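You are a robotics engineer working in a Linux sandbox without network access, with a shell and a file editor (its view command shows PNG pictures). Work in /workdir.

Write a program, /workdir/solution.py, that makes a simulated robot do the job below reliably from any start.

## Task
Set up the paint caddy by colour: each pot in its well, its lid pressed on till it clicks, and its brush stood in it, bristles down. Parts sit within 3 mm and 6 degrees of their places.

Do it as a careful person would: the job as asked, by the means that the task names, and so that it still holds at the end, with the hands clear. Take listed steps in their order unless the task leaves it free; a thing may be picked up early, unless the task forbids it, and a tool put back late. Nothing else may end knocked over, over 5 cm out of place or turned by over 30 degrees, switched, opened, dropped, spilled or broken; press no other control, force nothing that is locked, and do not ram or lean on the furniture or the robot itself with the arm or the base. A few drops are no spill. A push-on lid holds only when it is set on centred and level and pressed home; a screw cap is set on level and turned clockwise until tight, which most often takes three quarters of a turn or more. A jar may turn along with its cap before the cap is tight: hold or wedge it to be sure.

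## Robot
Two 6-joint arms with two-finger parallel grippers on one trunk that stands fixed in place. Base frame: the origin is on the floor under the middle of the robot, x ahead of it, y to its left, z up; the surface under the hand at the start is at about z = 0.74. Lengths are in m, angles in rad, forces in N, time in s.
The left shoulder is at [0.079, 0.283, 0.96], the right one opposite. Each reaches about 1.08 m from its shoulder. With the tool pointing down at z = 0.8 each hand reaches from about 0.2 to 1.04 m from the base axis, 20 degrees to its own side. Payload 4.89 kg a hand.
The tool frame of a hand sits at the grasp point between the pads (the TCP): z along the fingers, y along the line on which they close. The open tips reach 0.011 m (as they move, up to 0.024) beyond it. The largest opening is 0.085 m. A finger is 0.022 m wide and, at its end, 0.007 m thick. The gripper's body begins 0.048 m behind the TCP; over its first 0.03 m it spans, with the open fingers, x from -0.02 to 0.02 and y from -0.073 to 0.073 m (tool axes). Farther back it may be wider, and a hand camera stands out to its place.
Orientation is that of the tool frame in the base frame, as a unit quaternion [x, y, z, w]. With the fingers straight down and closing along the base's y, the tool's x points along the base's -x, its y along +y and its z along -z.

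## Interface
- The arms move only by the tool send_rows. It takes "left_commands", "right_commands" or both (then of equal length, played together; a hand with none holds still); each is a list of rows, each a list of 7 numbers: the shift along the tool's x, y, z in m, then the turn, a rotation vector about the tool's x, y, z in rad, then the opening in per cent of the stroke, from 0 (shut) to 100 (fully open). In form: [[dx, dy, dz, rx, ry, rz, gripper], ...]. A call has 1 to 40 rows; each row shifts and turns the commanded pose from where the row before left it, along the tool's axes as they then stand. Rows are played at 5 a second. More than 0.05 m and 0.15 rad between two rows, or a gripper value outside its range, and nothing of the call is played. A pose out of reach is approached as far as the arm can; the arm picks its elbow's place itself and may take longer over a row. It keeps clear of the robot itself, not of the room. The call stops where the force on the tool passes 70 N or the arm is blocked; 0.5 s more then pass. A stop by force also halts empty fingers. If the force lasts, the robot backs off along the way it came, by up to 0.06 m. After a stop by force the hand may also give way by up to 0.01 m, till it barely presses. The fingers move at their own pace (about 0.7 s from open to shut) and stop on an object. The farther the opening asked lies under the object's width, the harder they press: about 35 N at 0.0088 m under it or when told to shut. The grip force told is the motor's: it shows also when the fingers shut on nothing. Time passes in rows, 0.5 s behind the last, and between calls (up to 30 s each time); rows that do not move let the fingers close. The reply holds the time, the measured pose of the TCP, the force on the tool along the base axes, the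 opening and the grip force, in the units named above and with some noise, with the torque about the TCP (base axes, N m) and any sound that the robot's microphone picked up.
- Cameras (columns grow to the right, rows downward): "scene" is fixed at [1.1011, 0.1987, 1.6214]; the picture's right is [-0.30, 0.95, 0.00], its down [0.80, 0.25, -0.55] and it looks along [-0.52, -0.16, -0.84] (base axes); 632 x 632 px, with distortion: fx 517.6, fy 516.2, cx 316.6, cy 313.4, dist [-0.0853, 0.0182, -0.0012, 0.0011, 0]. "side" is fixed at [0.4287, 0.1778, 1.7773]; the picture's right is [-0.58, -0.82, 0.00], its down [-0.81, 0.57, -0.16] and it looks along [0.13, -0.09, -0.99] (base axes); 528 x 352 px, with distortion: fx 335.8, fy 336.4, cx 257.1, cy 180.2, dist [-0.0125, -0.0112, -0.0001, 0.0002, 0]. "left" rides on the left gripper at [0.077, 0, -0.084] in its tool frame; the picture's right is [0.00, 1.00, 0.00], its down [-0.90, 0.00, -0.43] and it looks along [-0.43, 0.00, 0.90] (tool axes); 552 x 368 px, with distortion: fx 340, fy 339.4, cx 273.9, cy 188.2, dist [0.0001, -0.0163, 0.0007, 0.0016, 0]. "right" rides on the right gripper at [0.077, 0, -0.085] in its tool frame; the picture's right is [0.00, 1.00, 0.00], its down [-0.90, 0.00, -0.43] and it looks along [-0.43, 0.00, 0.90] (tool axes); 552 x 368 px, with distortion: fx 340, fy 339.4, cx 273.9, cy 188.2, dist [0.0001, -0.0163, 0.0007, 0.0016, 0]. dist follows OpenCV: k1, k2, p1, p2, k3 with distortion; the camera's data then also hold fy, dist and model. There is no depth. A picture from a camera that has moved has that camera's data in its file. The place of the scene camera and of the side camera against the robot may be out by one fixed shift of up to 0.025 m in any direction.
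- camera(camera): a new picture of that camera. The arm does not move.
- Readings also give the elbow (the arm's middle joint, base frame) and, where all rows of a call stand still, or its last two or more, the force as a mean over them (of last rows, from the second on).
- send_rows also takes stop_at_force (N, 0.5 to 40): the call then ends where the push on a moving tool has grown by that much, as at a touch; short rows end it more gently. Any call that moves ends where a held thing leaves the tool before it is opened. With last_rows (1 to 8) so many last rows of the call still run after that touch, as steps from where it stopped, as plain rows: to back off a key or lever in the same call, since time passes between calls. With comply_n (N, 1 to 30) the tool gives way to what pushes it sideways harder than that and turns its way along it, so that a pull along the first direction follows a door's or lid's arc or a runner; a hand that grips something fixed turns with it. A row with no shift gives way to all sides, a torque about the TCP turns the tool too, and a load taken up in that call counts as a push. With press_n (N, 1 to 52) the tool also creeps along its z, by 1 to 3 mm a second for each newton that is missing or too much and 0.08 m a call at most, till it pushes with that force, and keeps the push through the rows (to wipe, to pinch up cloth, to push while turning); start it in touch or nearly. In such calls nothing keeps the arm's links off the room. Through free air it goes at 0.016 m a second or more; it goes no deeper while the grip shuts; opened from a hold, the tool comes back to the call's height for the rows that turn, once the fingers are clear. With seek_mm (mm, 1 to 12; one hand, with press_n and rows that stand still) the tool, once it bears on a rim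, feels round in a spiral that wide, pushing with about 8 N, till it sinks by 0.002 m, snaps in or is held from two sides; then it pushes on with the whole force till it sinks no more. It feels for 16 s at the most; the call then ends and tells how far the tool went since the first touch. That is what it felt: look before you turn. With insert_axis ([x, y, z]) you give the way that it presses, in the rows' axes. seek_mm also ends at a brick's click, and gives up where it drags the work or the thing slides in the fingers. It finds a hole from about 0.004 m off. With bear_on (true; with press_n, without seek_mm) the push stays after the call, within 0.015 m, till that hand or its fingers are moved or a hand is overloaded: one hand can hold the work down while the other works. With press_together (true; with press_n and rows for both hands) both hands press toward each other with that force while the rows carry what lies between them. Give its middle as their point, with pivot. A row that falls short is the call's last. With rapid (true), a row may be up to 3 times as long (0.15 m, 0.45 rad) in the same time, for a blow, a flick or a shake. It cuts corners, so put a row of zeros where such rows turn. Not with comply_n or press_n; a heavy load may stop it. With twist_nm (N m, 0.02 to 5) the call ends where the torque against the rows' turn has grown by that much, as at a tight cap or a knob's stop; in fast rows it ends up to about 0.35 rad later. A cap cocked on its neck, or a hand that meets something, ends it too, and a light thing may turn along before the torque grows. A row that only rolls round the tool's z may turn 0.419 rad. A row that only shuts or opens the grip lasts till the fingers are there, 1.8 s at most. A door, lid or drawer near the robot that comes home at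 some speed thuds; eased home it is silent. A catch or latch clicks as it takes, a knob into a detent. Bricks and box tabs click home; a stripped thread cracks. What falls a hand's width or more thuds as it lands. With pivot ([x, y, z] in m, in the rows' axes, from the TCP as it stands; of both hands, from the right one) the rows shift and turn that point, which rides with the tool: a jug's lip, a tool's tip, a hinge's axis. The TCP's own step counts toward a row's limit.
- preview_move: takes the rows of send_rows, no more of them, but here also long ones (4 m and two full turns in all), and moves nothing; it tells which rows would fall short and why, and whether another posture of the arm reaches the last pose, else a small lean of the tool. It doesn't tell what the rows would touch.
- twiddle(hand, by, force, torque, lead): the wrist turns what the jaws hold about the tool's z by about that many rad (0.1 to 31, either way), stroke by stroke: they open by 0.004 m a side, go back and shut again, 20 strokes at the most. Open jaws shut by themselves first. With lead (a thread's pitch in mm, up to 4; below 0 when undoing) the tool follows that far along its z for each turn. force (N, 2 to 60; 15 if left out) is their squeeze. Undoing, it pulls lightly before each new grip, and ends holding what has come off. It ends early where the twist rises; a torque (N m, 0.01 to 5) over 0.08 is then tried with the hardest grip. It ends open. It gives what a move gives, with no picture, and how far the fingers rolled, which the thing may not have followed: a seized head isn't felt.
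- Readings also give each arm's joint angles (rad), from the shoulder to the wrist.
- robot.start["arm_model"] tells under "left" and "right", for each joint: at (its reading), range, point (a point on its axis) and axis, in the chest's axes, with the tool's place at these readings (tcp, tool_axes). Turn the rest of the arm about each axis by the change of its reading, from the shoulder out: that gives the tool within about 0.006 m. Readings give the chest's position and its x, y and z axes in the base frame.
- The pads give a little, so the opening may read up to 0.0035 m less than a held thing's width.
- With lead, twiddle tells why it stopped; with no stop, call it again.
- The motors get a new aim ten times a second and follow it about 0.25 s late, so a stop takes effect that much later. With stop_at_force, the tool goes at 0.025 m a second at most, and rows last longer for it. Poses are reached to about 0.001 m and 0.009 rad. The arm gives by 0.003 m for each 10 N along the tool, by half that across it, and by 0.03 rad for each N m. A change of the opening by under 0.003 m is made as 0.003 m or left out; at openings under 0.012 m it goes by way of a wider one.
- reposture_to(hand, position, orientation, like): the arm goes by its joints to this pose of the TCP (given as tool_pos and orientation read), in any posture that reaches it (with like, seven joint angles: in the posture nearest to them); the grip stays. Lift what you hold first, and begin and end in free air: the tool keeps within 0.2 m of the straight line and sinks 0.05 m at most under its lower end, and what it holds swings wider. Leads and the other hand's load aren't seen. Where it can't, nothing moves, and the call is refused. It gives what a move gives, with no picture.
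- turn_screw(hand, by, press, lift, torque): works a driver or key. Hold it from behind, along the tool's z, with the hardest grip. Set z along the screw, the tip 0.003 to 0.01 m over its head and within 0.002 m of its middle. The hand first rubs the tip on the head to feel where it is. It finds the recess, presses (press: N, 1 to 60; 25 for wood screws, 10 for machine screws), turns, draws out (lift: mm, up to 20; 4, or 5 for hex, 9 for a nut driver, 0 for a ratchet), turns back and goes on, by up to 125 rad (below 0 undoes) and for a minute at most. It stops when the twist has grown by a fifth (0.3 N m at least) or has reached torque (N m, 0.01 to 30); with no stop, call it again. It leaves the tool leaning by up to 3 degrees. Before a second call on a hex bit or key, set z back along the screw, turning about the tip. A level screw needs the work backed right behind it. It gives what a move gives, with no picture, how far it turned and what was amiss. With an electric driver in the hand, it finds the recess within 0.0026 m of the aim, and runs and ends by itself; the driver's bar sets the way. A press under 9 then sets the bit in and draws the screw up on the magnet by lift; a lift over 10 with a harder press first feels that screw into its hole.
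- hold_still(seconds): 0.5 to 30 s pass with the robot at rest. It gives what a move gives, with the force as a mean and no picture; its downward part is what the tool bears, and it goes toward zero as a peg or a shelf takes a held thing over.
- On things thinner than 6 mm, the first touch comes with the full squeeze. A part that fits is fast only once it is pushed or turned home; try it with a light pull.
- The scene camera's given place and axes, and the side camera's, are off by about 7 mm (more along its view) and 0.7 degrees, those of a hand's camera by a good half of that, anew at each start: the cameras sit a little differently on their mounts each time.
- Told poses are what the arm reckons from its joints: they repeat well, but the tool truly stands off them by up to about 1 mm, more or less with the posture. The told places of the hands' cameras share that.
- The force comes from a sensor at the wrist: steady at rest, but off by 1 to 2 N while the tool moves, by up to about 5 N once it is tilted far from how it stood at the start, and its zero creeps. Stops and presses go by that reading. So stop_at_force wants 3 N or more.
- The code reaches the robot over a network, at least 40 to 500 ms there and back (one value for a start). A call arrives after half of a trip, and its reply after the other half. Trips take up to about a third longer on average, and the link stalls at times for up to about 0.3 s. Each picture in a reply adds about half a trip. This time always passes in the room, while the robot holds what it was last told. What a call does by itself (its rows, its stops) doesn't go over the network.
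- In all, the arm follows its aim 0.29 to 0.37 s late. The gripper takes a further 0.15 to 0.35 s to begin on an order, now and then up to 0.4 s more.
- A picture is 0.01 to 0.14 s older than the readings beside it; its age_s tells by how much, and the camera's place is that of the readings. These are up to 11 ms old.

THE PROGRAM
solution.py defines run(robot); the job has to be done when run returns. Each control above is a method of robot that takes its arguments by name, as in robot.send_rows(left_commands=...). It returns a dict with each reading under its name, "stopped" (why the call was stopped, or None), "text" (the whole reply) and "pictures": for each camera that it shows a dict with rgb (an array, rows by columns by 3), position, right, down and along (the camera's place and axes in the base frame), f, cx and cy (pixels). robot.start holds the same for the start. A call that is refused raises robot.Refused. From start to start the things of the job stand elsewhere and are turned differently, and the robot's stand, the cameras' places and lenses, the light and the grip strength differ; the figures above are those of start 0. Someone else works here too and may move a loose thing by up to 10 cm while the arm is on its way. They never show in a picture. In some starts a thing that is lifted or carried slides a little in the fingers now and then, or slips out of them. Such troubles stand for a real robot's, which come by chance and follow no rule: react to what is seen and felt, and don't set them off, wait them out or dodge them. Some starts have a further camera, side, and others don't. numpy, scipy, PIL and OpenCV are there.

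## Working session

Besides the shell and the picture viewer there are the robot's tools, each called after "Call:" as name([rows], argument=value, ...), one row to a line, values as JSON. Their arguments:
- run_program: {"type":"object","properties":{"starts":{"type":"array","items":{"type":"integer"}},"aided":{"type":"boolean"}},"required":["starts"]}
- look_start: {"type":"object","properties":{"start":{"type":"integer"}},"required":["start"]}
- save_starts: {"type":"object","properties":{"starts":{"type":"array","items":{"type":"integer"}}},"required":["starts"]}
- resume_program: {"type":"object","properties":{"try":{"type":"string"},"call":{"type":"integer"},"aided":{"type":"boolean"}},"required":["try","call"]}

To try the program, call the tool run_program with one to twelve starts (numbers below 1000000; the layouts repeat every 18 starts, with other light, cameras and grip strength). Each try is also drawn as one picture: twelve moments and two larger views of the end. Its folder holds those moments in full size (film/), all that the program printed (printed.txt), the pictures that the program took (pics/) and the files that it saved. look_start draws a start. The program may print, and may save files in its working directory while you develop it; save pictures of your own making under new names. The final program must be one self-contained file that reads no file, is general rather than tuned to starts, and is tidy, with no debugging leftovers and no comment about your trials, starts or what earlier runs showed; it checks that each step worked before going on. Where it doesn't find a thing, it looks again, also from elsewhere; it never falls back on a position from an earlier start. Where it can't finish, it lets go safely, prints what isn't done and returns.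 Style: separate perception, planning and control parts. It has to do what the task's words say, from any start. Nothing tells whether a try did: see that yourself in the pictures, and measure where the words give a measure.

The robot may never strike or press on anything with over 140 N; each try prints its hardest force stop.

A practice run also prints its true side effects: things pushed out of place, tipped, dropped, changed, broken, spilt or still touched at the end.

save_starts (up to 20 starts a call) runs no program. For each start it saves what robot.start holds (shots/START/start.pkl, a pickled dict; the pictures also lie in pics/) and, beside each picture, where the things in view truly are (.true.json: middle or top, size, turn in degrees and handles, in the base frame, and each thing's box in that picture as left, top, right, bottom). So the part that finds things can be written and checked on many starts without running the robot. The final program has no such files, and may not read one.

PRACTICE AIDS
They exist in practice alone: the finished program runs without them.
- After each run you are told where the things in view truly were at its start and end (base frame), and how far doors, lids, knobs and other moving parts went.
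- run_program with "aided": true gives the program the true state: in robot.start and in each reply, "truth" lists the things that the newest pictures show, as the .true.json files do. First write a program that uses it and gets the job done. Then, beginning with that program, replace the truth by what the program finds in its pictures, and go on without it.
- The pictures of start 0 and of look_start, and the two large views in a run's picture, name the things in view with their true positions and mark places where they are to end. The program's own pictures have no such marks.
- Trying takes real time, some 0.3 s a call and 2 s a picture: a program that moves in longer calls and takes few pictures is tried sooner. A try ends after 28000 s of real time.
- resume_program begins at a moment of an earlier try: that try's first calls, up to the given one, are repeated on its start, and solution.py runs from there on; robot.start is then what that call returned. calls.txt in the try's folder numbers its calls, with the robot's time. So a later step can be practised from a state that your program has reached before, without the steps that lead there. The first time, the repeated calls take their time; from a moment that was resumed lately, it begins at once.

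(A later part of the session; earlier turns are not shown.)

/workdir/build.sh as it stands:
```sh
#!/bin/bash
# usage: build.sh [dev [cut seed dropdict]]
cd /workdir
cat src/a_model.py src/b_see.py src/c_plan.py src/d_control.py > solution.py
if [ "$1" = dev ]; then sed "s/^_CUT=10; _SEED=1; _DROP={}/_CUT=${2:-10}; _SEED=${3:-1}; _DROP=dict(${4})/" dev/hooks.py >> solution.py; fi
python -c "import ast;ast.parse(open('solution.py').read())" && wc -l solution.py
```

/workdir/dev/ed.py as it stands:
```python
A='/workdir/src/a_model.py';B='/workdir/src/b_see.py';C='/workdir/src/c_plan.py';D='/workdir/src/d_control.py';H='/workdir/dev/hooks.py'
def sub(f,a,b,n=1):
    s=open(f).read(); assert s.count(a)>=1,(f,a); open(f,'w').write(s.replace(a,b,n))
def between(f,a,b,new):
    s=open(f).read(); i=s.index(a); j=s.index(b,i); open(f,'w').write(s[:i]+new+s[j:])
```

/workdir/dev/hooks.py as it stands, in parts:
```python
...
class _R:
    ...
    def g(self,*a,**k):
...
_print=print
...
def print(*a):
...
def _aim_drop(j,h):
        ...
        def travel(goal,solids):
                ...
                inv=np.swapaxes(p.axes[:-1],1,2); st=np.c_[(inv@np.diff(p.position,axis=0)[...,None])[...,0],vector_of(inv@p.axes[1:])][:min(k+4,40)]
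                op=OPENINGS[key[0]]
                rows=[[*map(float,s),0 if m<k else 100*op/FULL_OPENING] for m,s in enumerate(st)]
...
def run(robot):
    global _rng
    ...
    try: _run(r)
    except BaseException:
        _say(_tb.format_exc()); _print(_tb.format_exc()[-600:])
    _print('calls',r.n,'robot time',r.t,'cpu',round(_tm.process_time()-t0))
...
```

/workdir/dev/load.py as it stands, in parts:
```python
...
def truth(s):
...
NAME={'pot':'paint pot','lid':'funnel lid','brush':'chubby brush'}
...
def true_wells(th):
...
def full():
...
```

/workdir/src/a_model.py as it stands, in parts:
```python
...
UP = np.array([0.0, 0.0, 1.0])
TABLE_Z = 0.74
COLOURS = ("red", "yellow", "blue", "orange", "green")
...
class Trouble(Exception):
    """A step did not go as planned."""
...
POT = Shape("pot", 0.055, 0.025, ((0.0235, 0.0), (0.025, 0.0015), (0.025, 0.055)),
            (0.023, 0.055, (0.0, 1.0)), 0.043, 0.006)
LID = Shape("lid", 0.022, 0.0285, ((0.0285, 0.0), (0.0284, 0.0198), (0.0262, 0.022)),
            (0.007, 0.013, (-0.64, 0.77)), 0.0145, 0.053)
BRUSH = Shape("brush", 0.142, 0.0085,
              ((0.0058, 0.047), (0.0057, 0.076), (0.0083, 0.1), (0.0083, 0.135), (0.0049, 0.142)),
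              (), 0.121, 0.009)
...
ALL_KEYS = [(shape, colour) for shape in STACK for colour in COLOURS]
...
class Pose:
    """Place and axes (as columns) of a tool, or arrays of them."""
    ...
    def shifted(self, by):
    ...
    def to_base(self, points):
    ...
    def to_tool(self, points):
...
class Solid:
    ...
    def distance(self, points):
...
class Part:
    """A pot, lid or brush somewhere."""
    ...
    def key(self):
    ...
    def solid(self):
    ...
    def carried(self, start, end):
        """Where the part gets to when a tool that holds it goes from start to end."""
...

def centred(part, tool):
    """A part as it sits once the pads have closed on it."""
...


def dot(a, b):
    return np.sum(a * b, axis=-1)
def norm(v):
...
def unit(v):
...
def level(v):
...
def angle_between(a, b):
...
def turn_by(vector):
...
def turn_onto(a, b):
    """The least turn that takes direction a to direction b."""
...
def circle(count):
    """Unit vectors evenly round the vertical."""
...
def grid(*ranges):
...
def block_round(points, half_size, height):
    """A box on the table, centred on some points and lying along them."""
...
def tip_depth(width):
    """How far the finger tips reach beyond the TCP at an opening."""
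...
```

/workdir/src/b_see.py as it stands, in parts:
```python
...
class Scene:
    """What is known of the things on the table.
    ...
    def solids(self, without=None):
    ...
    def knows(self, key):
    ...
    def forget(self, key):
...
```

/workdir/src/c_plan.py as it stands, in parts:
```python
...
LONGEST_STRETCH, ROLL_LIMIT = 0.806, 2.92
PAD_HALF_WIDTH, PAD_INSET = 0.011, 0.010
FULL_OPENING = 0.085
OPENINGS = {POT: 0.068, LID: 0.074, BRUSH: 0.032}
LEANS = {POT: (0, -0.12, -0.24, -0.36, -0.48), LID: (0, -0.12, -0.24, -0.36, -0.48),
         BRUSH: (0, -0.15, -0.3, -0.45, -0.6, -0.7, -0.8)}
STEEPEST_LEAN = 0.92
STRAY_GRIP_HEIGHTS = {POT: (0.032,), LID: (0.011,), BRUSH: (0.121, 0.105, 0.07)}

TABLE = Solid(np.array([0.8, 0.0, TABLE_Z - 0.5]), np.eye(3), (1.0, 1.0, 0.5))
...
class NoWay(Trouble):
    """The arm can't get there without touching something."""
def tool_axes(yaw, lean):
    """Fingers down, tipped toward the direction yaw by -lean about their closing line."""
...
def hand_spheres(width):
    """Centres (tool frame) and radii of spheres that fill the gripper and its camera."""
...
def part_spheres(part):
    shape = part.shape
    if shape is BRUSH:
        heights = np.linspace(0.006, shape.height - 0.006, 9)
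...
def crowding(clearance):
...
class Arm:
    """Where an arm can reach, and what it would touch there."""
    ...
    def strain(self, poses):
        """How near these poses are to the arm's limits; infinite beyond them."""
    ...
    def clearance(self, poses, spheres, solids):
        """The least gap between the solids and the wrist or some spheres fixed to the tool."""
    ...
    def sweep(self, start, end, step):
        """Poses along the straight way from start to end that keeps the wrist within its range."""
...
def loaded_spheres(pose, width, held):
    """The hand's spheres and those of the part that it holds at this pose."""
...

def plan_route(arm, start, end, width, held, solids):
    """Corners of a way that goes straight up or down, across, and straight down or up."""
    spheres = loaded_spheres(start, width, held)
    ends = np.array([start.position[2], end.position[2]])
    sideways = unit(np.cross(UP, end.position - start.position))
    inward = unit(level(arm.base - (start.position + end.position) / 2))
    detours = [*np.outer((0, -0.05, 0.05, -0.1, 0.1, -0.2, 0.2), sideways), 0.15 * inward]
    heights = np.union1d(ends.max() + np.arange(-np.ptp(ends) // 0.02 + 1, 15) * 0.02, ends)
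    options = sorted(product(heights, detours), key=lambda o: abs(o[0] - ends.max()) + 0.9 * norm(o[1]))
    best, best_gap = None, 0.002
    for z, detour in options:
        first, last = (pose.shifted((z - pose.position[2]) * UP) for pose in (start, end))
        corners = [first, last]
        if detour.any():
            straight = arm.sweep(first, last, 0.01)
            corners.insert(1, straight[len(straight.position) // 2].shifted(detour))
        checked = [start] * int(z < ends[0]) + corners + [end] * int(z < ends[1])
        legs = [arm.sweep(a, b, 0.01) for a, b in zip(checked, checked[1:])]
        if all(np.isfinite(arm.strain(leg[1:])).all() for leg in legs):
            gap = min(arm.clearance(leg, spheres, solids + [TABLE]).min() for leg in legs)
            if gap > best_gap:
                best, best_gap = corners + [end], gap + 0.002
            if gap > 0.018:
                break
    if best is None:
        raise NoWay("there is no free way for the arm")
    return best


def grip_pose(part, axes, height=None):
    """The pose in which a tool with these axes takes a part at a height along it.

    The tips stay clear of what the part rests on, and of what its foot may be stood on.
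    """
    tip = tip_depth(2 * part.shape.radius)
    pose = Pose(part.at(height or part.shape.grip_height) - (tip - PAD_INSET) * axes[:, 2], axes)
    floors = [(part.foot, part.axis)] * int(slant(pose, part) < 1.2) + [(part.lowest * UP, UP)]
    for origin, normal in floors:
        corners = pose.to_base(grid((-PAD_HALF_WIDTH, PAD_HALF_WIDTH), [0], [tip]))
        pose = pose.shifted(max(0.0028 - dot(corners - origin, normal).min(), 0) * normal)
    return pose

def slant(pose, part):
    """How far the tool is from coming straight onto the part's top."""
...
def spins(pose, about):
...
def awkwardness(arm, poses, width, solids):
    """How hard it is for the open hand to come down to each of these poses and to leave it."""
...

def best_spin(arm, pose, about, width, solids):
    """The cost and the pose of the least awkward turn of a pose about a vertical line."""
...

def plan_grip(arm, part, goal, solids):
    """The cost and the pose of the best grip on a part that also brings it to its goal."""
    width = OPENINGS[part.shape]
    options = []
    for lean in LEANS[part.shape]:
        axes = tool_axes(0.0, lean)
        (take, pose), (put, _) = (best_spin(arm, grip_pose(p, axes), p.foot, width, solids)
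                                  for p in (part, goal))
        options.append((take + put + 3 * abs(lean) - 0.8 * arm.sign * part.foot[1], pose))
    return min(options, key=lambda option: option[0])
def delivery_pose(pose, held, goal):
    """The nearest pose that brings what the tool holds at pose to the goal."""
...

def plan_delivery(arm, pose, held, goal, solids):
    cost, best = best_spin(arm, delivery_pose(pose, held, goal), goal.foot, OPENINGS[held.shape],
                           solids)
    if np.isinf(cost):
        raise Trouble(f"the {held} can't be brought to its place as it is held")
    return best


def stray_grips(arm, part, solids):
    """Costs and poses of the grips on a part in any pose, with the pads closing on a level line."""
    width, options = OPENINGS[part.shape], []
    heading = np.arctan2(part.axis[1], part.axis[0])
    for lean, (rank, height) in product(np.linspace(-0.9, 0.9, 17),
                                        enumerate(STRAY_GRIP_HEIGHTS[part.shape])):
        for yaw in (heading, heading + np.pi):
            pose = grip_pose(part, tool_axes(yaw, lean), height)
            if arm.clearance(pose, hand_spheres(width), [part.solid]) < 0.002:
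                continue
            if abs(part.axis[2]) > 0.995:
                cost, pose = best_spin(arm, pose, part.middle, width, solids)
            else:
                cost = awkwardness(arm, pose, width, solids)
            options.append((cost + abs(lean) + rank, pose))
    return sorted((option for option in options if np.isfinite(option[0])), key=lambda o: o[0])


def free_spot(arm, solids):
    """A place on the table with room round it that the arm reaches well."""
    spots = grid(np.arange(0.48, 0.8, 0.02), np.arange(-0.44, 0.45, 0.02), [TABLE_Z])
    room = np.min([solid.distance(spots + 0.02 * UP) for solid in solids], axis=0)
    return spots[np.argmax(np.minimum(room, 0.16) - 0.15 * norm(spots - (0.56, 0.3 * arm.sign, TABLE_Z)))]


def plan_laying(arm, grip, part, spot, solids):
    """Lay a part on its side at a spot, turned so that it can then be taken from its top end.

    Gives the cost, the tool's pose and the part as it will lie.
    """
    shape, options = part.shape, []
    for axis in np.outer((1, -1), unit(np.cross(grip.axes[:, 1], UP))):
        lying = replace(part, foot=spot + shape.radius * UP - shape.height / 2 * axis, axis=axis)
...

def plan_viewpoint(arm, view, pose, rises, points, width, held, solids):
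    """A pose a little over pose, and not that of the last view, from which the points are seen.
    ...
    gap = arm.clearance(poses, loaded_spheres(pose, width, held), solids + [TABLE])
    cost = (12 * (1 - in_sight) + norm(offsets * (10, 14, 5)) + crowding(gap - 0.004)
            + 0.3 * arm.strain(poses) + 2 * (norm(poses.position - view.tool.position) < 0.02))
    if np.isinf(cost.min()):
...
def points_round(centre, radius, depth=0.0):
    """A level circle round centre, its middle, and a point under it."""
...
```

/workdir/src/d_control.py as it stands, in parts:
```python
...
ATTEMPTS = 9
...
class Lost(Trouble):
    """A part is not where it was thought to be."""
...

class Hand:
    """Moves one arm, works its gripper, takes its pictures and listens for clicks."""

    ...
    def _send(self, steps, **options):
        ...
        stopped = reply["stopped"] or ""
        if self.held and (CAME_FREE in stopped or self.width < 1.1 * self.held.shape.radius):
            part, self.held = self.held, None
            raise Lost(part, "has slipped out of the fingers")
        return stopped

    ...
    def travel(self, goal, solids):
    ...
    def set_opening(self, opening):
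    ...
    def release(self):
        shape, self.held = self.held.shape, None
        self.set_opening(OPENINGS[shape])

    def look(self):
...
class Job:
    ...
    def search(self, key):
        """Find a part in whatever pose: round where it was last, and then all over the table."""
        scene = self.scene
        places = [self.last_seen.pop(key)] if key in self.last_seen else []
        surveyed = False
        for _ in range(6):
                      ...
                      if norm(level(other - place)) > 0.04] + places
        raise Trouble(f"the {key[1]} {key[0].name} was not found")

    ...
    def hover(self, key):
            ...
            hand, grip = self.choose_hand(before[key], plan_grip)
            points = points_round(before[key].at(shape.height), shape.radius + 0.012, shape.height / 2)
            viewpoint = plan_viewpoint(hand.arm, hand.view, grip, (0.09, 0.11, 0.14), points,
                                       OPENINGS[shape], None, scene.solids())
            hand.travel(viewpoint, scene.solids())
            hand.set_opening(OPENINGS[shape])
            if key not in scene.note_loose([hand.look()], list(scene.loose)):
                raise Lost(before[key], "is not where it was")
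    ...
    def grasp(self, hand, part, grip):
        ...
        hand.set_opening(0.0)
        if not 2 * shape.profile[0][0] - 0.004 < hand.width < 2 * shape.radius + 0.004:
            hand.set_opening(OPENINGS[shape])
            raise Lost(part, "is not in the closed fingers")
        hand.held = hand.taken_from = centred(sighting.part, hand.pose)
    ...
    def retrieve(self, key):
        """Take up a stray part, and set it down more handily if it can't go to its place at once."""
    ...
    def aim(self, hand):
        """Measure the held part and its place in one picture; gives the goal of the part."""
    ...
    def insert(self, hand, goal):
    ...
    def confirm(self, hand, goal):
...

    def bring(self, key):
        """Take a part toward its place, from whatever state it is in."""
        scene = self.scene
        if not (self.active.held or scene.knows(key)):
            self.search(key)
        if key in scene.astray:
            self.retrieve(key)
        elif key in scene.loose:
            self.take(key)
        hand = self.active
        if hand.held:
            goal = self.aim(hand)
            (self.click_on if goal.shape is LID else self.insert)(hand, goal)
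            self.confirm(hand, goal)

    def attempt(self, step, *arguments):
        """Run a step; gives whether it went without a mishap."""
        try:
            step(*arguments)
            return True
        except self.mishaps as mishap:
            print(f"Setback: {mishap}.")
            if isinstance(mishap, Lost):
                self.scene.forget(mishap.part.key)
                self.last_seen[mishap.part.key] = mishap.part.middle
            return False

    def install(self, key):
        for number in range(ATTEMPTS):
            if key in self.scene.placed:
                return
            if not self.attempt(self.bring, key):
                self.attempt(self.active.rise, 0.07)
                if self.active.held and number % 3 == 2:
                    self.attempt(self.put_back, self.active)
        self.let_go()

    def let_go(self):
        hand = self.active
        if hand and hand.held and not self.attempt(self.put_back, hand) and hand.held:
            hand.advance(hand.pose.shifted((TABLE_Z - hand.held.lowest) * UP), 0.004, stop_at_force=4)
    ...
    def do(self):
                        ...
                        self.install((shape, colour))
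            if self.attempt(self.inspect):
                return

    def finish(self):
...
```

View /workdir/runs/016_start8/film.png

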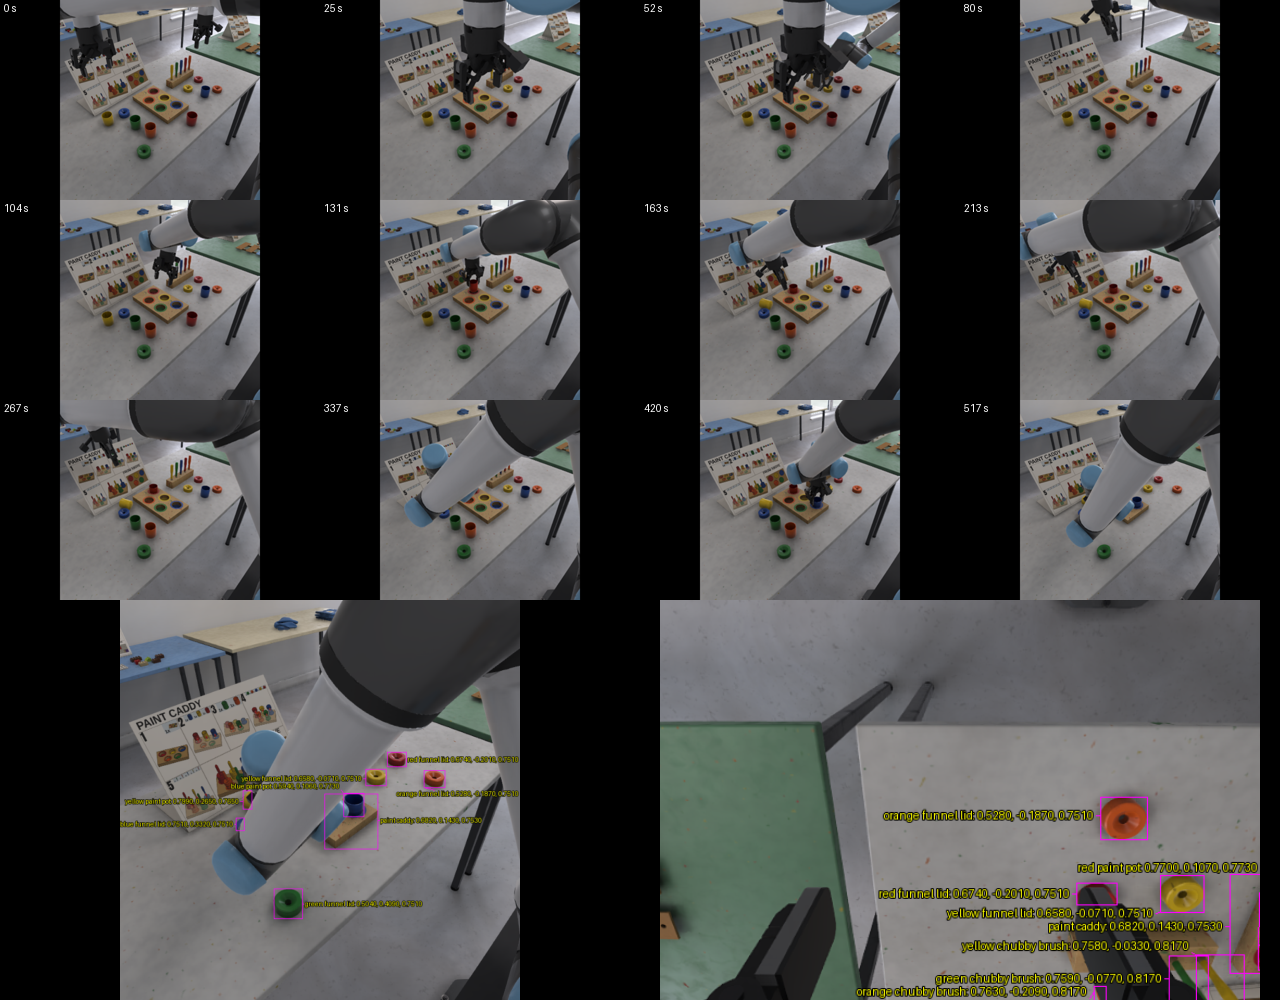

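```bash
cd /workdir/dev; python - <<'E'
from ed import *
between(A,'''def centred(''','''def dot(''','''def endwise(part, axes):
    """Whether a tool with these axes closes on a part's ends rather than on its sides."""
    return abs(dot(part.axis, axes[:, 1])) > 0.7


def span(part, axes):
    """A part's width between the pads of a tool with these axes."""
    return part.shape.height if endwise(part, axes) else 2 * part.shape.radius


def centred(part, tool):
    """A part as it sits once the pads have closed on it."""
    closing = tool.axes[:, 1]
    along = dot(part.axis, closing) * closing
    axis = unit(along if endwise(part, tool.axes) else part.axis - along)
    middle = part.middle - dot(part.middle - tool.position, closing) * closing
    return replace(part, foot=middle - part.shape.height / 2 * axis, axis=axis)


''')
sub(C,'''PAD_HALF_WIDTH, PAD_INSET = 0.011, 0.010
FULL_OPENING = 0.085
OPENINGS = {POT: 0.068, LID: 0.074, BRUSH: 0.032}
''','''PAD_HALF_WIDTH, PAD_LENGTH, PAD_INSET, FINGER_THICKNESS = 0.011, 0.035, 0.010, 0.007
FULL_OPENING, FINGER_PLAY = 0.085, 0.017
''')
sub(C,'''BRUSH: (0.121, 0.105, 0.07)}''','''BRUSH: (0.121, 0.105, 0.09, 0.07, 0.045)}''')
between(C,'''def plan_route(''','''def slant(''','''def plan_route(arm, start, end, width, held, solids):
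    """Corners of a way that goes straight up or down, across, and straight down or up.

    What is held goes no higher than it has to, so that it would not fall far.
    """
    spheres = loaded_spheres(start, width, held)
    ends = np.array([start.position[2], end.position[2]])
    sideways = unit(np.cross(UP, end.position - start.position))
    inward = unit(level(arm.base - (start.position + end.position) / 2))
    detours = [*np.outer((0, -0.05, 0.05, -0.1, 0.1, -0.2, 0.2), sideways), 0.15 * inward]
    heights = np.union1d(np.arange(ends.min(), ends.max() + 0.28, 0.015), ends)
    wanted = ends.min() if held else ends.max()
    options = sorted(product(heights, detours), key=lambda o: abs(o[0] - wanted) + 0.7 * norm(o[1]))
    best, best_gap = None, 0.002
    for z, detour in options:
        first, last = (pose.shifted((z - pose.position[2]) * UP) for pose in (start, end))
        corners = [first, last]
        if detour.any():
            straight = arm.sweep(first, last, 0.01)
            corners.insert(1, straight[len(straight.position) // 2].shifted(detour))
        checked = [start] * int(z < ends[0]) + corners + [end] * int(z < ends[1])
        legs = [arm.sweep(a, b, 0.01) for a, b in zip(checked, checked[1:])]
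        if all(np.isfinite(arm.strain(leg[1:])).all() for leg in legs):
            gap = min(arm.clearance(leg, spheres, solids + [TABLE]).min() for leg in legs)
            if gap > best_gap:
                best, best_gap = corners + [end], gap + 0.002
            if gap > 0.016:
                break
    if best is None:
        raise NoWay("there is no free way for the arm")
    return best


def opening_for(part, axes):
    return span(part, axes) + FINGER_PLAY


def grip_pose(part, axes, height=None):
    """The pose in which a tool with these axes takes a part at a height along it.

    The tips stay clear of what the part rests on, and of what its foot may be stood on.
    """
    tip, half = tip_depth(span(part, axes)), opening_for(part, axes) / 2 + FINGER_THICKNESS
    depth = tip + 0.004 if endwise(part, axes) else tip - PAD_INSET
    pose = Pose(part.at(height or part.shape.grip_height) - depth * axes[:, 2], axes)
    floors = [(part.foot, part.axis)] * int(slant(pose, part) < 1.2) + [(part.lowest * UP, UP)]
    for origin, normal in floors:
        corners = pose.to_base(grid((-PAD_HALF_WIDTH, PAD_HALF_WIDTH), (-half, half), [tip]))
        pose = pose.shifted(max(0.0028 - dot(corners - origin, normal).min(), 0) * normal)
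    return pose


def bite(pose, part):
    """The length of a part's side that lies between the pads."""
    x, _, z = pose.to_tool(part.at(np.arange(0, part.shape.height, 0.001)[:, None])).T
    inset = tip_depth(2 * part.shape.radius) - z
    return 0.001 * np.sum((np.abs(x) < PAD_HALF_WIDTH) & (inset > 0.0005) & (inset < PAD_LENGTH))


''')
sub(C,'''    width = OPENINGS[part.shape]
    options = []
    for lean in LEANS[part.shape]:
        axes = tool_axes(0.0, lean)
        (take, pose), (put, _) = (best_spin(arm, grip_pose(p, axes), p.foot, width, solids)
                                  for p in (part, goal))
''','''    options = []
    for lean in LEANS[part.shape]:
        axes = tool_axes(0.0, lean)
        (take, pose), (put, _) = (best_spin(arm, grip_pose(p, axes), p, solids) for p in (part, goal))
''')
between(C,'''def best_spin(''','''def plan_grip(''','''def best_spin(arm, pose, part, solids):
    """The cost and the pose of the least awkward turn of a grip about the vertical through a part."""
    poses = spins(pose, part.middle)
    cost = awkwardness(arm, poses, opening_for(part, pose.axes), solids)
    return cost.min(), poses[cost.argmin()]


''')
between(C,'''def plan_delivery(''','''def plan_viewpoint(''','''def plan_delivery(arm, pose, held, goal, solids):
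    cost, best = best_spin(arm, delivery_pose(pose, held, goal), goal, solids)
    if np.isinf(cost):
        raise Trouble(f"the {held} can't be brought to its place as it is held")
    return best


def stray_grips(arm, part, solids):
    """Costs and poses of the grips on a part in any pose, the best first."""
    shape, heading = part.shape, np.arctan2(part.axis[1], part.axis[0])
    yaws, leans, banks = grid((heading, heading + np.pi), np.linspace(-0.9, 0.9, 17),
                              np.arange(32) * np.pi / 16).T
    sidewise = turn_by(np.outer(banks, part.axis)) @ tool_axes(yaws, leans)
    sidewise = sidewise[(np.abs(sidewise[:, 2, 1]) < 0.4) & (sidewise[:, 2, 2] < -np.cos(STEEPEST_LEAN))]
    families = [[pose for pose in (grip_pose(part, axes, height) for axes in sidewise)
                 if bite(pose, part) > 0.0075] for height in STRAY_GRIP_HEIGHTS[shape]]
    if shape is not BRUSH and abs(part.axis[2]) < 0.4:
        yaws, leans = grid((heading - np.pi / 2, heading + np.pi / 2), np.linspace(-0.6, 0.6, 7)).T
        ends = turn_onto(unit(level(part.axis)), part.axis) @ tool_axes(yaws, leans)
        families.append([grip_pose(part, axes, shape.height / 2) for axes in ends])
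    options = []
    for rank, family in enumerate(families):
        if family:
            poses = Pose(np.array([p.position for p in family]), np.array([p.axes for p in family]))
            width = opening_for(part, family[0].axes)
            own = [arm.clearance(poses.shifted(rise * UP), hand_spheres(width), [part.solid])
                   for rise in (0, 0.012, 0.025)]
            cost = (awkwardness(arm, poses, width, solids) + rank + 8 * np.abs(poses.axes[:, 2, 1])
                    + angle_between(poses.axes[:, :, 2], -UP))
            options += zip(np.where(np.min(own, axis=0) > 0.002, cost, np.inf), family)
    return sorted((option for option in options if np.isfinite(option[0])), key=lambda o: o[0])


def free_spot(arm, solids):
    """A place on the table with room round it that the arm reaches well."""
    spots = grid(np.arange(0.5, 0.8, 0.02), np.arange(-0.44, 0.45, 0.02), [TABLE_Z])
    room = np.min([solid.distance(spots + 0.02 * UP) for solid in solids], axis=0)
    handy = np.array([0.6, 0.3 * arm.sign, TABLE_Z])
    return spots[np.argmax(np.minimum(room, 0.16) - 0.15 * norm(spots - handy))]


def plan_laying(arm, grip, part, spot, solids):
    """Lay a part on its side at a spot, turned so that it can then be taken from its top end.

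    Gives the cost, the tool's pose and the part as it will lie.
    """
    shape, options = part.shape, []
    closing = unit(level(grip.axes[:, 1]))
    for axis in np.outer((1, -1), closing if endwise(part, grip.axes) else np.cross(closing, UP)):
        lying = replace(part, foot=spot + shape.radius * UP - shape.height / 2 * axis, axis=axis)
        put = delivery_pose(grip, part, lying)
        if angle_between(put.axes[:, 2], -UP) > STEEPEST_LEAN or dot(axis, part.axis) < -0.5:
            continue
        heading = np.arctan2(axis[1], axis[0])
        retakes = [grip_pose(lying, tool_axes(heading + turn, lean), STRAY_GRIP_HEIGHTS[shape][0])
                   for turn, lean in ((0, np.pi / 4), (np.pi, -np.pi / 4))]
        putting, *retaking = (awkwardness(arm, spins(pose, spot), opening_for(lying, pose.axes), solids)
                              for pose in [put] + retakes)
        cost = putting + np.min(retaking, axis=0)
        put = spins(put, spot)[cost.argmin()]
        options.append((cost.min(), put, part.carried(grip, put)))
    return min(options, key=lambda option: option[0], default=(np.inf, None, None))


def plan_retrieval(arm, part, goal, solids):
    """Plan to take up a stray part: to its goal at once, else to stand it, else to lay it anew.

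    Gives the cost, the grip, and the tool's pose and the part's where it is set down on the way.
    """
    grips, spot = stray_grips(arm, part, solids), free_spot(arm, solids)
    standing = Part(*part.key, spot)
    options = [(np.inf, None, None, None)]
    for take, grip in [o for o in grips if slant(o[1], part) < STEEPEST_LEAN][:40]:
        angle = slant(grip, part)
        if dot(grip.position - part.foot, part.axis) > 0.1 if part.shape is BRUSH else angle < 0.3:
            cost, _ = best_spin(arm, delivery_pose(grip, part, goal), goal, solids)
            options.append((take + cost + 3 * angle, grip, None, None))
        elif part.shape is not BRUSH:
            cost, put = best_spin(arm, delivery_pose(grip, part, standing), standing, solids)
            options.append((take + cost + 5, grip, put, standing))
    for take, grip in [o for o in grips if abs(slant(o[1], part) - np.pi / 2) < STEEPEST_LEAN][:12]:
        cost, put, lying = plan_laying(arm, grip, part, spot, solids)
        options.append((take + cost + 20, grip, put, lying))
    return min(options, key=lambda option: option[0])


''')
sub(C,'''    cost = (12 * (1 - in_sight) + norm(offsets * (10, 14, 5)) + crowding(gap - 0.004)
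''','''    cost = (12 * (1 - np.minimum(in_sight, 0.85 if held else 1.0)) + crowding(gap - 0.004)
            + norm(offsets * (10, 14, 20 if held else 5))
''')
# control
sub(D,'''self.width < 1.1 * self.held.shape.radius):''','''self.width < 0.55 * span(self.held, self.pose.axes)):''')
sub(D,'''        shape, self.held = self.held.shape, None
        self.set_opening(OPENINGS[shape])
''','''        part, self.held = self.held, None
        self.set_opening(opening_for(part, self.pose.axes))
''')
sub(D,'''                                       OPENINGS[shape], None, scene.solids())
            hand.travel(viewpoint, scene.solids())
            hand.set_opening(OPENINGS[shape])
''','''                                       opening, None, scene.solids())
            hand.travel(viewpoint, scene.solids())
            hand.set_opening(opening)
''')
sub(D,'''            points = points_round(before[key].at(shape.height)''','''            opening = opening_for(before[key], grip.axes)
            points = points_round(before[key].at(shape.height)''')
sub(D,'''        shape = part.shape
        over =''','''        shape, width = part.shape, span(part, grip.axes)
        over =''')
sub(D,'''        hand.set_opening(OPENINGS[shape])
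        for height''','''        hand.set_opening(width + FINGER_PLAY)
        for height''')
sub(D,'''        if not 2 * shape.profile[0][0] - 0.004 < hand.width < 2 * shape.radius + 0.004:
            hand.set_opening(OPENINGS[shape])
''','''        if not -0.004 < width - hand.width < 0.004 + 2 * (shape.radius - shape.profile[0][0]):
            hand.set_opening(width + FINGER_PLAY)
''')
sub(D,'''        if np.isinf(cost):
            raise Lost(part, "can't be gripped where it was seen")
''','''        if np.isinf(cost):
            self.last_seen[part.key] = part.middle
            raise Stuck(f"the {part} can't be gripped where it was seen")
''')
sub(D,'''        raise Trouble(f"the {key[1]} {key[0].name} was not found")''','''        raise Stuck(f"the {key[1]} {key[0].name} was not found")''')
sub(D,'''class Hand:
''','''class Stuck(Trouble):
    """A part is not to be had as things stand."""


class Hand:
''')
between(D,'''    def bring(self''','''    def let_go(self''','''    def bring(self, key):
        """Take a part toward its place, from whatever state it is in."""
        scene = self.scene
        if key in self.last_seen or not (self.active.held or scene.knows(key)):
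            self.search(key)
        if key in scene.astray:
            self.retrieve(key)
        elif key in scene.loose:
            self.take(key)
        hand = self.active
        if hand.held:
            goal = self.aim(hand)
            (self.click_on if goal.shape is LID else self.insert)(hand, goal)
            self.confirm(hand, goal)

    def attempt(self, step, *arguments):
        """Run a step; gives the mishap that ended it, or None."""
        try:
            step(*arguments)
            return None
        except self.mishaps as mishap:
            print(f"Setback: {mishap}.")
            if isinstance(mishap, Lost):
                self.scene.forget(mishap.part.key)
                self.last_seen[mishap.part.key] = mishap.part.middle
            return mishap

    def install(self, key):
        """Keep at a part till it is in place, or till it seems better to leave it for later."""
        mishaps = []
        for _ in range(ATTEMPTS):
            if key in self.scene.placed or sum(isinstance(m, Stuck) for m in mishaps) == 2:
                break
            mishaps.append(self.attempt(self.bring, key))
            if mishaps[-1]:
                self.attempt(self.active.rise, 0.05)
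                if self.active.held and len(mishaps) % 2 == 0:
                    self.attempt(self.put_back, self.active)
        self.let_go()

''')
sub(D,'''        if hand and hand.held and not self.attempt(self.put_back, hand) and hand.held:''','''        if hand and hand.held and self.attempt(self.put_back, hand) and hand.held:''')
sub(D,'''            if self.attempt(self.inspect):
                return
''','''            if not self.attempt(self.inspect) and len(self.scene.placed) == len(ALL_KEYS):
                return
''')
sub(D,'''        places = [self.last_seen.pop(key)] if key in self.last_seen else []
''','''        scene.forget(key)
        places = [self.last_seen.pop(key)] if key in self.last_seen else []
''')
sub(H,'''op=OPENINGS[key[0]]''','''op=opening_for(h.held,h.pose.axes)''')
E
grep -n OPENINGS ../src/*.py; cat > mc.py <<'E'
# Monte Carlo: can a rolled part be retrieved?
from load import *
import sys
S=full(); UP=S.UP
rng=np.random.default_rng(int(sys.argv[2]) if len(sys.argv)>2 else 0)
def scene_for(s,key):
    th=truth(s); sc=S.Scene(); sc.wells=true_wells(th)
    for sh,c in S.ALL_KEYS:
        t=th[f'{c} {NAME[sh.name]}']; sc.loose[sh,c]=S.Part(sh,c,np.array(t['centre'])-[0,0,sh.height/2])
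    sc.rack=S.block_round(np.array([sc.loose[S.BRUSH,c].foot for c in S.COLOURS]),S.RACK_HALF_SIZE,S.RACK_HEIGHT)
    for sh,cols in S.STEPS:
        for c in sorted(cols,key=lambda c:-sc.wells[c][0]):
            if (sh,c)==key:
                p=sc.loose.pop(key); return sc,p
            del sc.loose[sh,c]; sc.placed.add((sh,c))
def surface(p):
    hs=np.linspace(0,p.shape.height,12); pr=np.array(p.shape.profile); rs=np.interp(hs,pr[:,1],pr[:,0])
    R=S.turn_onto(UP,p.axis)
    return np.vstack([p.at(h)+r*S.circle(24)@R.T for h,r in zip(hs,rs)])
def rolled(sc,p0,key):
    sh=key[0]; g=sc.goal(*key)
    for _ in range(200):
        at=p0.foot+rng.random()*(g.foot-p0.foot)+rng.normal(0,.04,3); a=rng.uniform(0,6.3); ax=np.array([np.cos(a),np.sin(a),0]); d=np.cross(UP,ax)
        mk=lambda c:S.Part(*key,S.level(c)+(.74+sh.radius)*UP-sh.height/2*ax,ax)
        gap=lambda c:min(so.distance(surface(mk(c))).min() for so in sc.solids())
        if gap(at)<0: continue
        for t in np.arange(0,rng.exponential(.15),.001):
            if gap(at+.001*d)<0: break
            at=at+.001*d
        if .42<at[0]<1.0 and abs(at[1])<.65: return mk(at),gap(at)
def solve(sc,p,key):
    steps=[]
    for _ in range(4):
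        o=[(S.plan_retrieval(S.Arm(s),p,sc.goal(*key),sc.solids(key)),s) for s in ('left','right')]
        (c,g,put,rest),side=min(o,key=lambda o:o[0][0])
        if np.isinf(c): return steps+['FAIL']
        steps.append(f"{side[0]}{'E' if S.endwise(p,g.axes) else ''} c{c:.0f} lean{np.degrees(S.angle_between(g.axes[:,2],-UP)):.0f} bank{np.degrees(np.arcsin(abs(g.axes[2,1]))):.0f} sl{np.degrees(S.slant(g,p)):.0f}")
        if rest is None or rest.tilt<.1: return steps
        p=rest
    return steps+['LOOP']
if __name__=='__main__':
    sh={s.name:s for s in S.STACK}[sys.argv[1]]
    for i in range(int(sys.argv[3]) if len(sys.argv)>3 else 24):
        s=i%18; key=sh,S.COLOURS[rng.integers(5)]
        sc,p0=scene_for(s,key); p,gap=rolled(sc,p0,key); t=time.time()
        print(s,key[1].ljust(6),p.middle[:2].round(2),p.axis[:2].round(1),'gap %3.0f'%(gap*1e3),' | '.join(solve(sc,p,key)),'%.0fs'%(time.time()-t),flush=True)
E
(python mc.py pot 0 20 > ../out/mc_pot.txt 2>&1 &) ; sleep 3; python mc.py brush 0 20; cat ../out/mc_pot.txt
```

```text
0 green  [ 0.64 -0.2 ] [0.4 0.9] gap   0 l c22 lean0 bank0 sl90 | l c3 lean52 bank0 sl38 3s
1 orange [ 0.6  -0.15] [0.7 0.7] gap   0 r c24 lean0 bank0 sl90 | r c3 lean52 bank0 sl38 3s
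2 green  [ 0.93 -0.18] [-1.  -0.3] gap   1 r c4 lean45 bank0 sl45 1s
3 green  [ 0.77 -0.2 ] [ 0.4 -0.9] gap   0 r c23 lean13 bank11 sl96 | r c3 lean52 bank0 sl38 3s
4 blue   [ 0.64 -0.01] [0.9 0.4] gap   0 FAIL 0s
5 yellow [ 0.85 -0.21] [-0.6  0.8] gap   0 r c20 lean0 bank0 sl90 | l c3 lean52 bank0 sl38 3s
6 yellow [ 0.88 -0.18] [-0.9 -0.5] gap   0 r c4 lean52 bank0 sl38 1s
7 green  [ 0.71 -0.19] [-0.9 -0.4] gap  12 l c3 lean52 bank0 sl38 2s
8 blue   [ 0.83 -0.09] [0.5 0.9] gap  10 r c20 lean6 bank0 sl96 | r c3 lean52 bank0 sl38 3s
9 orange [ 0.56 -0.39] [-1.   0.1] gap 141 l c3 lean52 bank0 sl38 1s
10 blue   [ 0.82 -0.11] [ 1.  -0.1] gap   0 r c21 lean0 bank0 sl90 | r c3 lean52 bank0 sl38 2s
11 orange [ 0.75 -0.18] [ 0. -1.] gap   1 l c28 lean13 bank11 sl96 | l c3 lean52 bank0 sl38 2s
12 red    [ 0.84 -0.23] [-0.4 -0.9] gap   0 r c3 lean52 bank0 sl38 1s
13 blue   [ 0.76 -0.27] [0.3 1. ] gap   1 r c22 lean0 bank0 sl90 | r c3 lean52 bank0 sl38 2s
14 blue   [ 0.96 -0.14] [-0.8  0.6] gap   1 FAIL 0s
15 red    [ 0.85 -0.36] [-0.6 -0.8] gap   1 r c29 lean11 bank11 sl90 | l c3 lean52 bank0 sl38 2s
16 yellow [ 0.71 -0.03] [0.3 0.9] gap   1 l c24 lean0 bank0 sl90 | l c3 lean52 bank0 sl38 2s
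17 red    [ 0.72 -0.24] [0.8 0.6] gap  31 r c7 lean39 bank0 sl51 1s
0 green  [ 0.62 -0.17] [0.9 0.4] gap   1 l c25 lean0 bank0 sl90 | l c3 lean52 bank0 sl38 3s
1 yellow [ 0.76 -0.07] [0.6 0.8] gap   0 l c5 lean39 bank0 sl51 1s
0 green  [0.65 0.35] [ 0.9 -0.5] gap  29 l c9 lean44 bank23 sl51 1s
1 orange [0.64 0.21] [-1.   0.1] gap   0 l c10 lean44 bank23 sl51 1s
2 red    [0.53 0.17] [-0.5  0.8] gap  83 l c6 lean39 bank0 sl51 2s
3 green  [0.7  0.07] [ 0.5 -0.9] gap   0 rE c23 lean0 bank0 sl90 | r c6 lean39 bank0 sl51 3s
4 yellow [0.66 0.47] [0.3 1. ] gap  12 l c21 lean0 bank0 sl90 | l c6 lean45 bank0 sl45 2s
5 yellow [0.75 0.49] [1.  0.1] gap 157 l c6 lean39 bank0 sl51 1s
6 red    [0.65 0.41] [ 1.  -0.2] gap   1 l c9 lean44 bank23 sl51 1s
7 red    [0.44 0.04] [-1. -0.] gap  12 r c6 lean39 bank0 sl51 2s
8 yellow [0.66 0.26] [-0.8  0.6] gap   1 lE c23 lean11 bank0 sl90 | l c6 lean39 bank0 sl51 2s
9 red    [0.53 0.03] [-0.6 -0.8] gap   0 r c10 lean44 bank23 sl51 1s
10 green  [0.7  0.21] [-0.8  0.5] gap   6 l c8 lean52 bank0 sl38 2s
11 red    [0.71 0.17] [-1.   0.1] gap  32 r c7 lean39 bank0 sl51 2s
12 red    [0.66 0.26] [-0.9 -0.4] gap  33 r c6 lean39 bank0 sl51 2s
13 orange [0.54 0.11] [-0.5  0.8] gap  64 l c6 lean39 bank0 sl51 2s
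14 green  [0.79 0.37] [1.  0.3] gap  60 l c11 lean44 bank23 sl51 1s
15 green  [0.74 0.21] [ 0.9 -0.4] gap  27 l c13 lean40 bank11 sl51 1s
16 red    [0.53 0.31] [0.5 0.9] gap  21 l c6 lean39 bank0 sl51 1s
17 red    [ 0.5  -0.04] [-0.9 -0.5] gap   0 r c8 lean39 bank0 sl51 2s
0 red    [0.57 0.17] [-0.9 -0.5] gap   0 r c10 lean44 bank23 sl51 1s
1 orange [0.65 0.27] [-0.1  1. ] gap  56 l c6 lean39 bank0 sl51 1s
```

```bash
cd /workdir; python - <<'E'
import sys; sys.path.insert(0,'dev')
from ed import *
sub(H,"""    except BaseException:
""","""    except _Cut: _print('cut off')
    except BaseException:
""")
E
./build.sh dev 12 2 "pot=1,lid=1,brush=1"
```

```text
2003 solution.py
```

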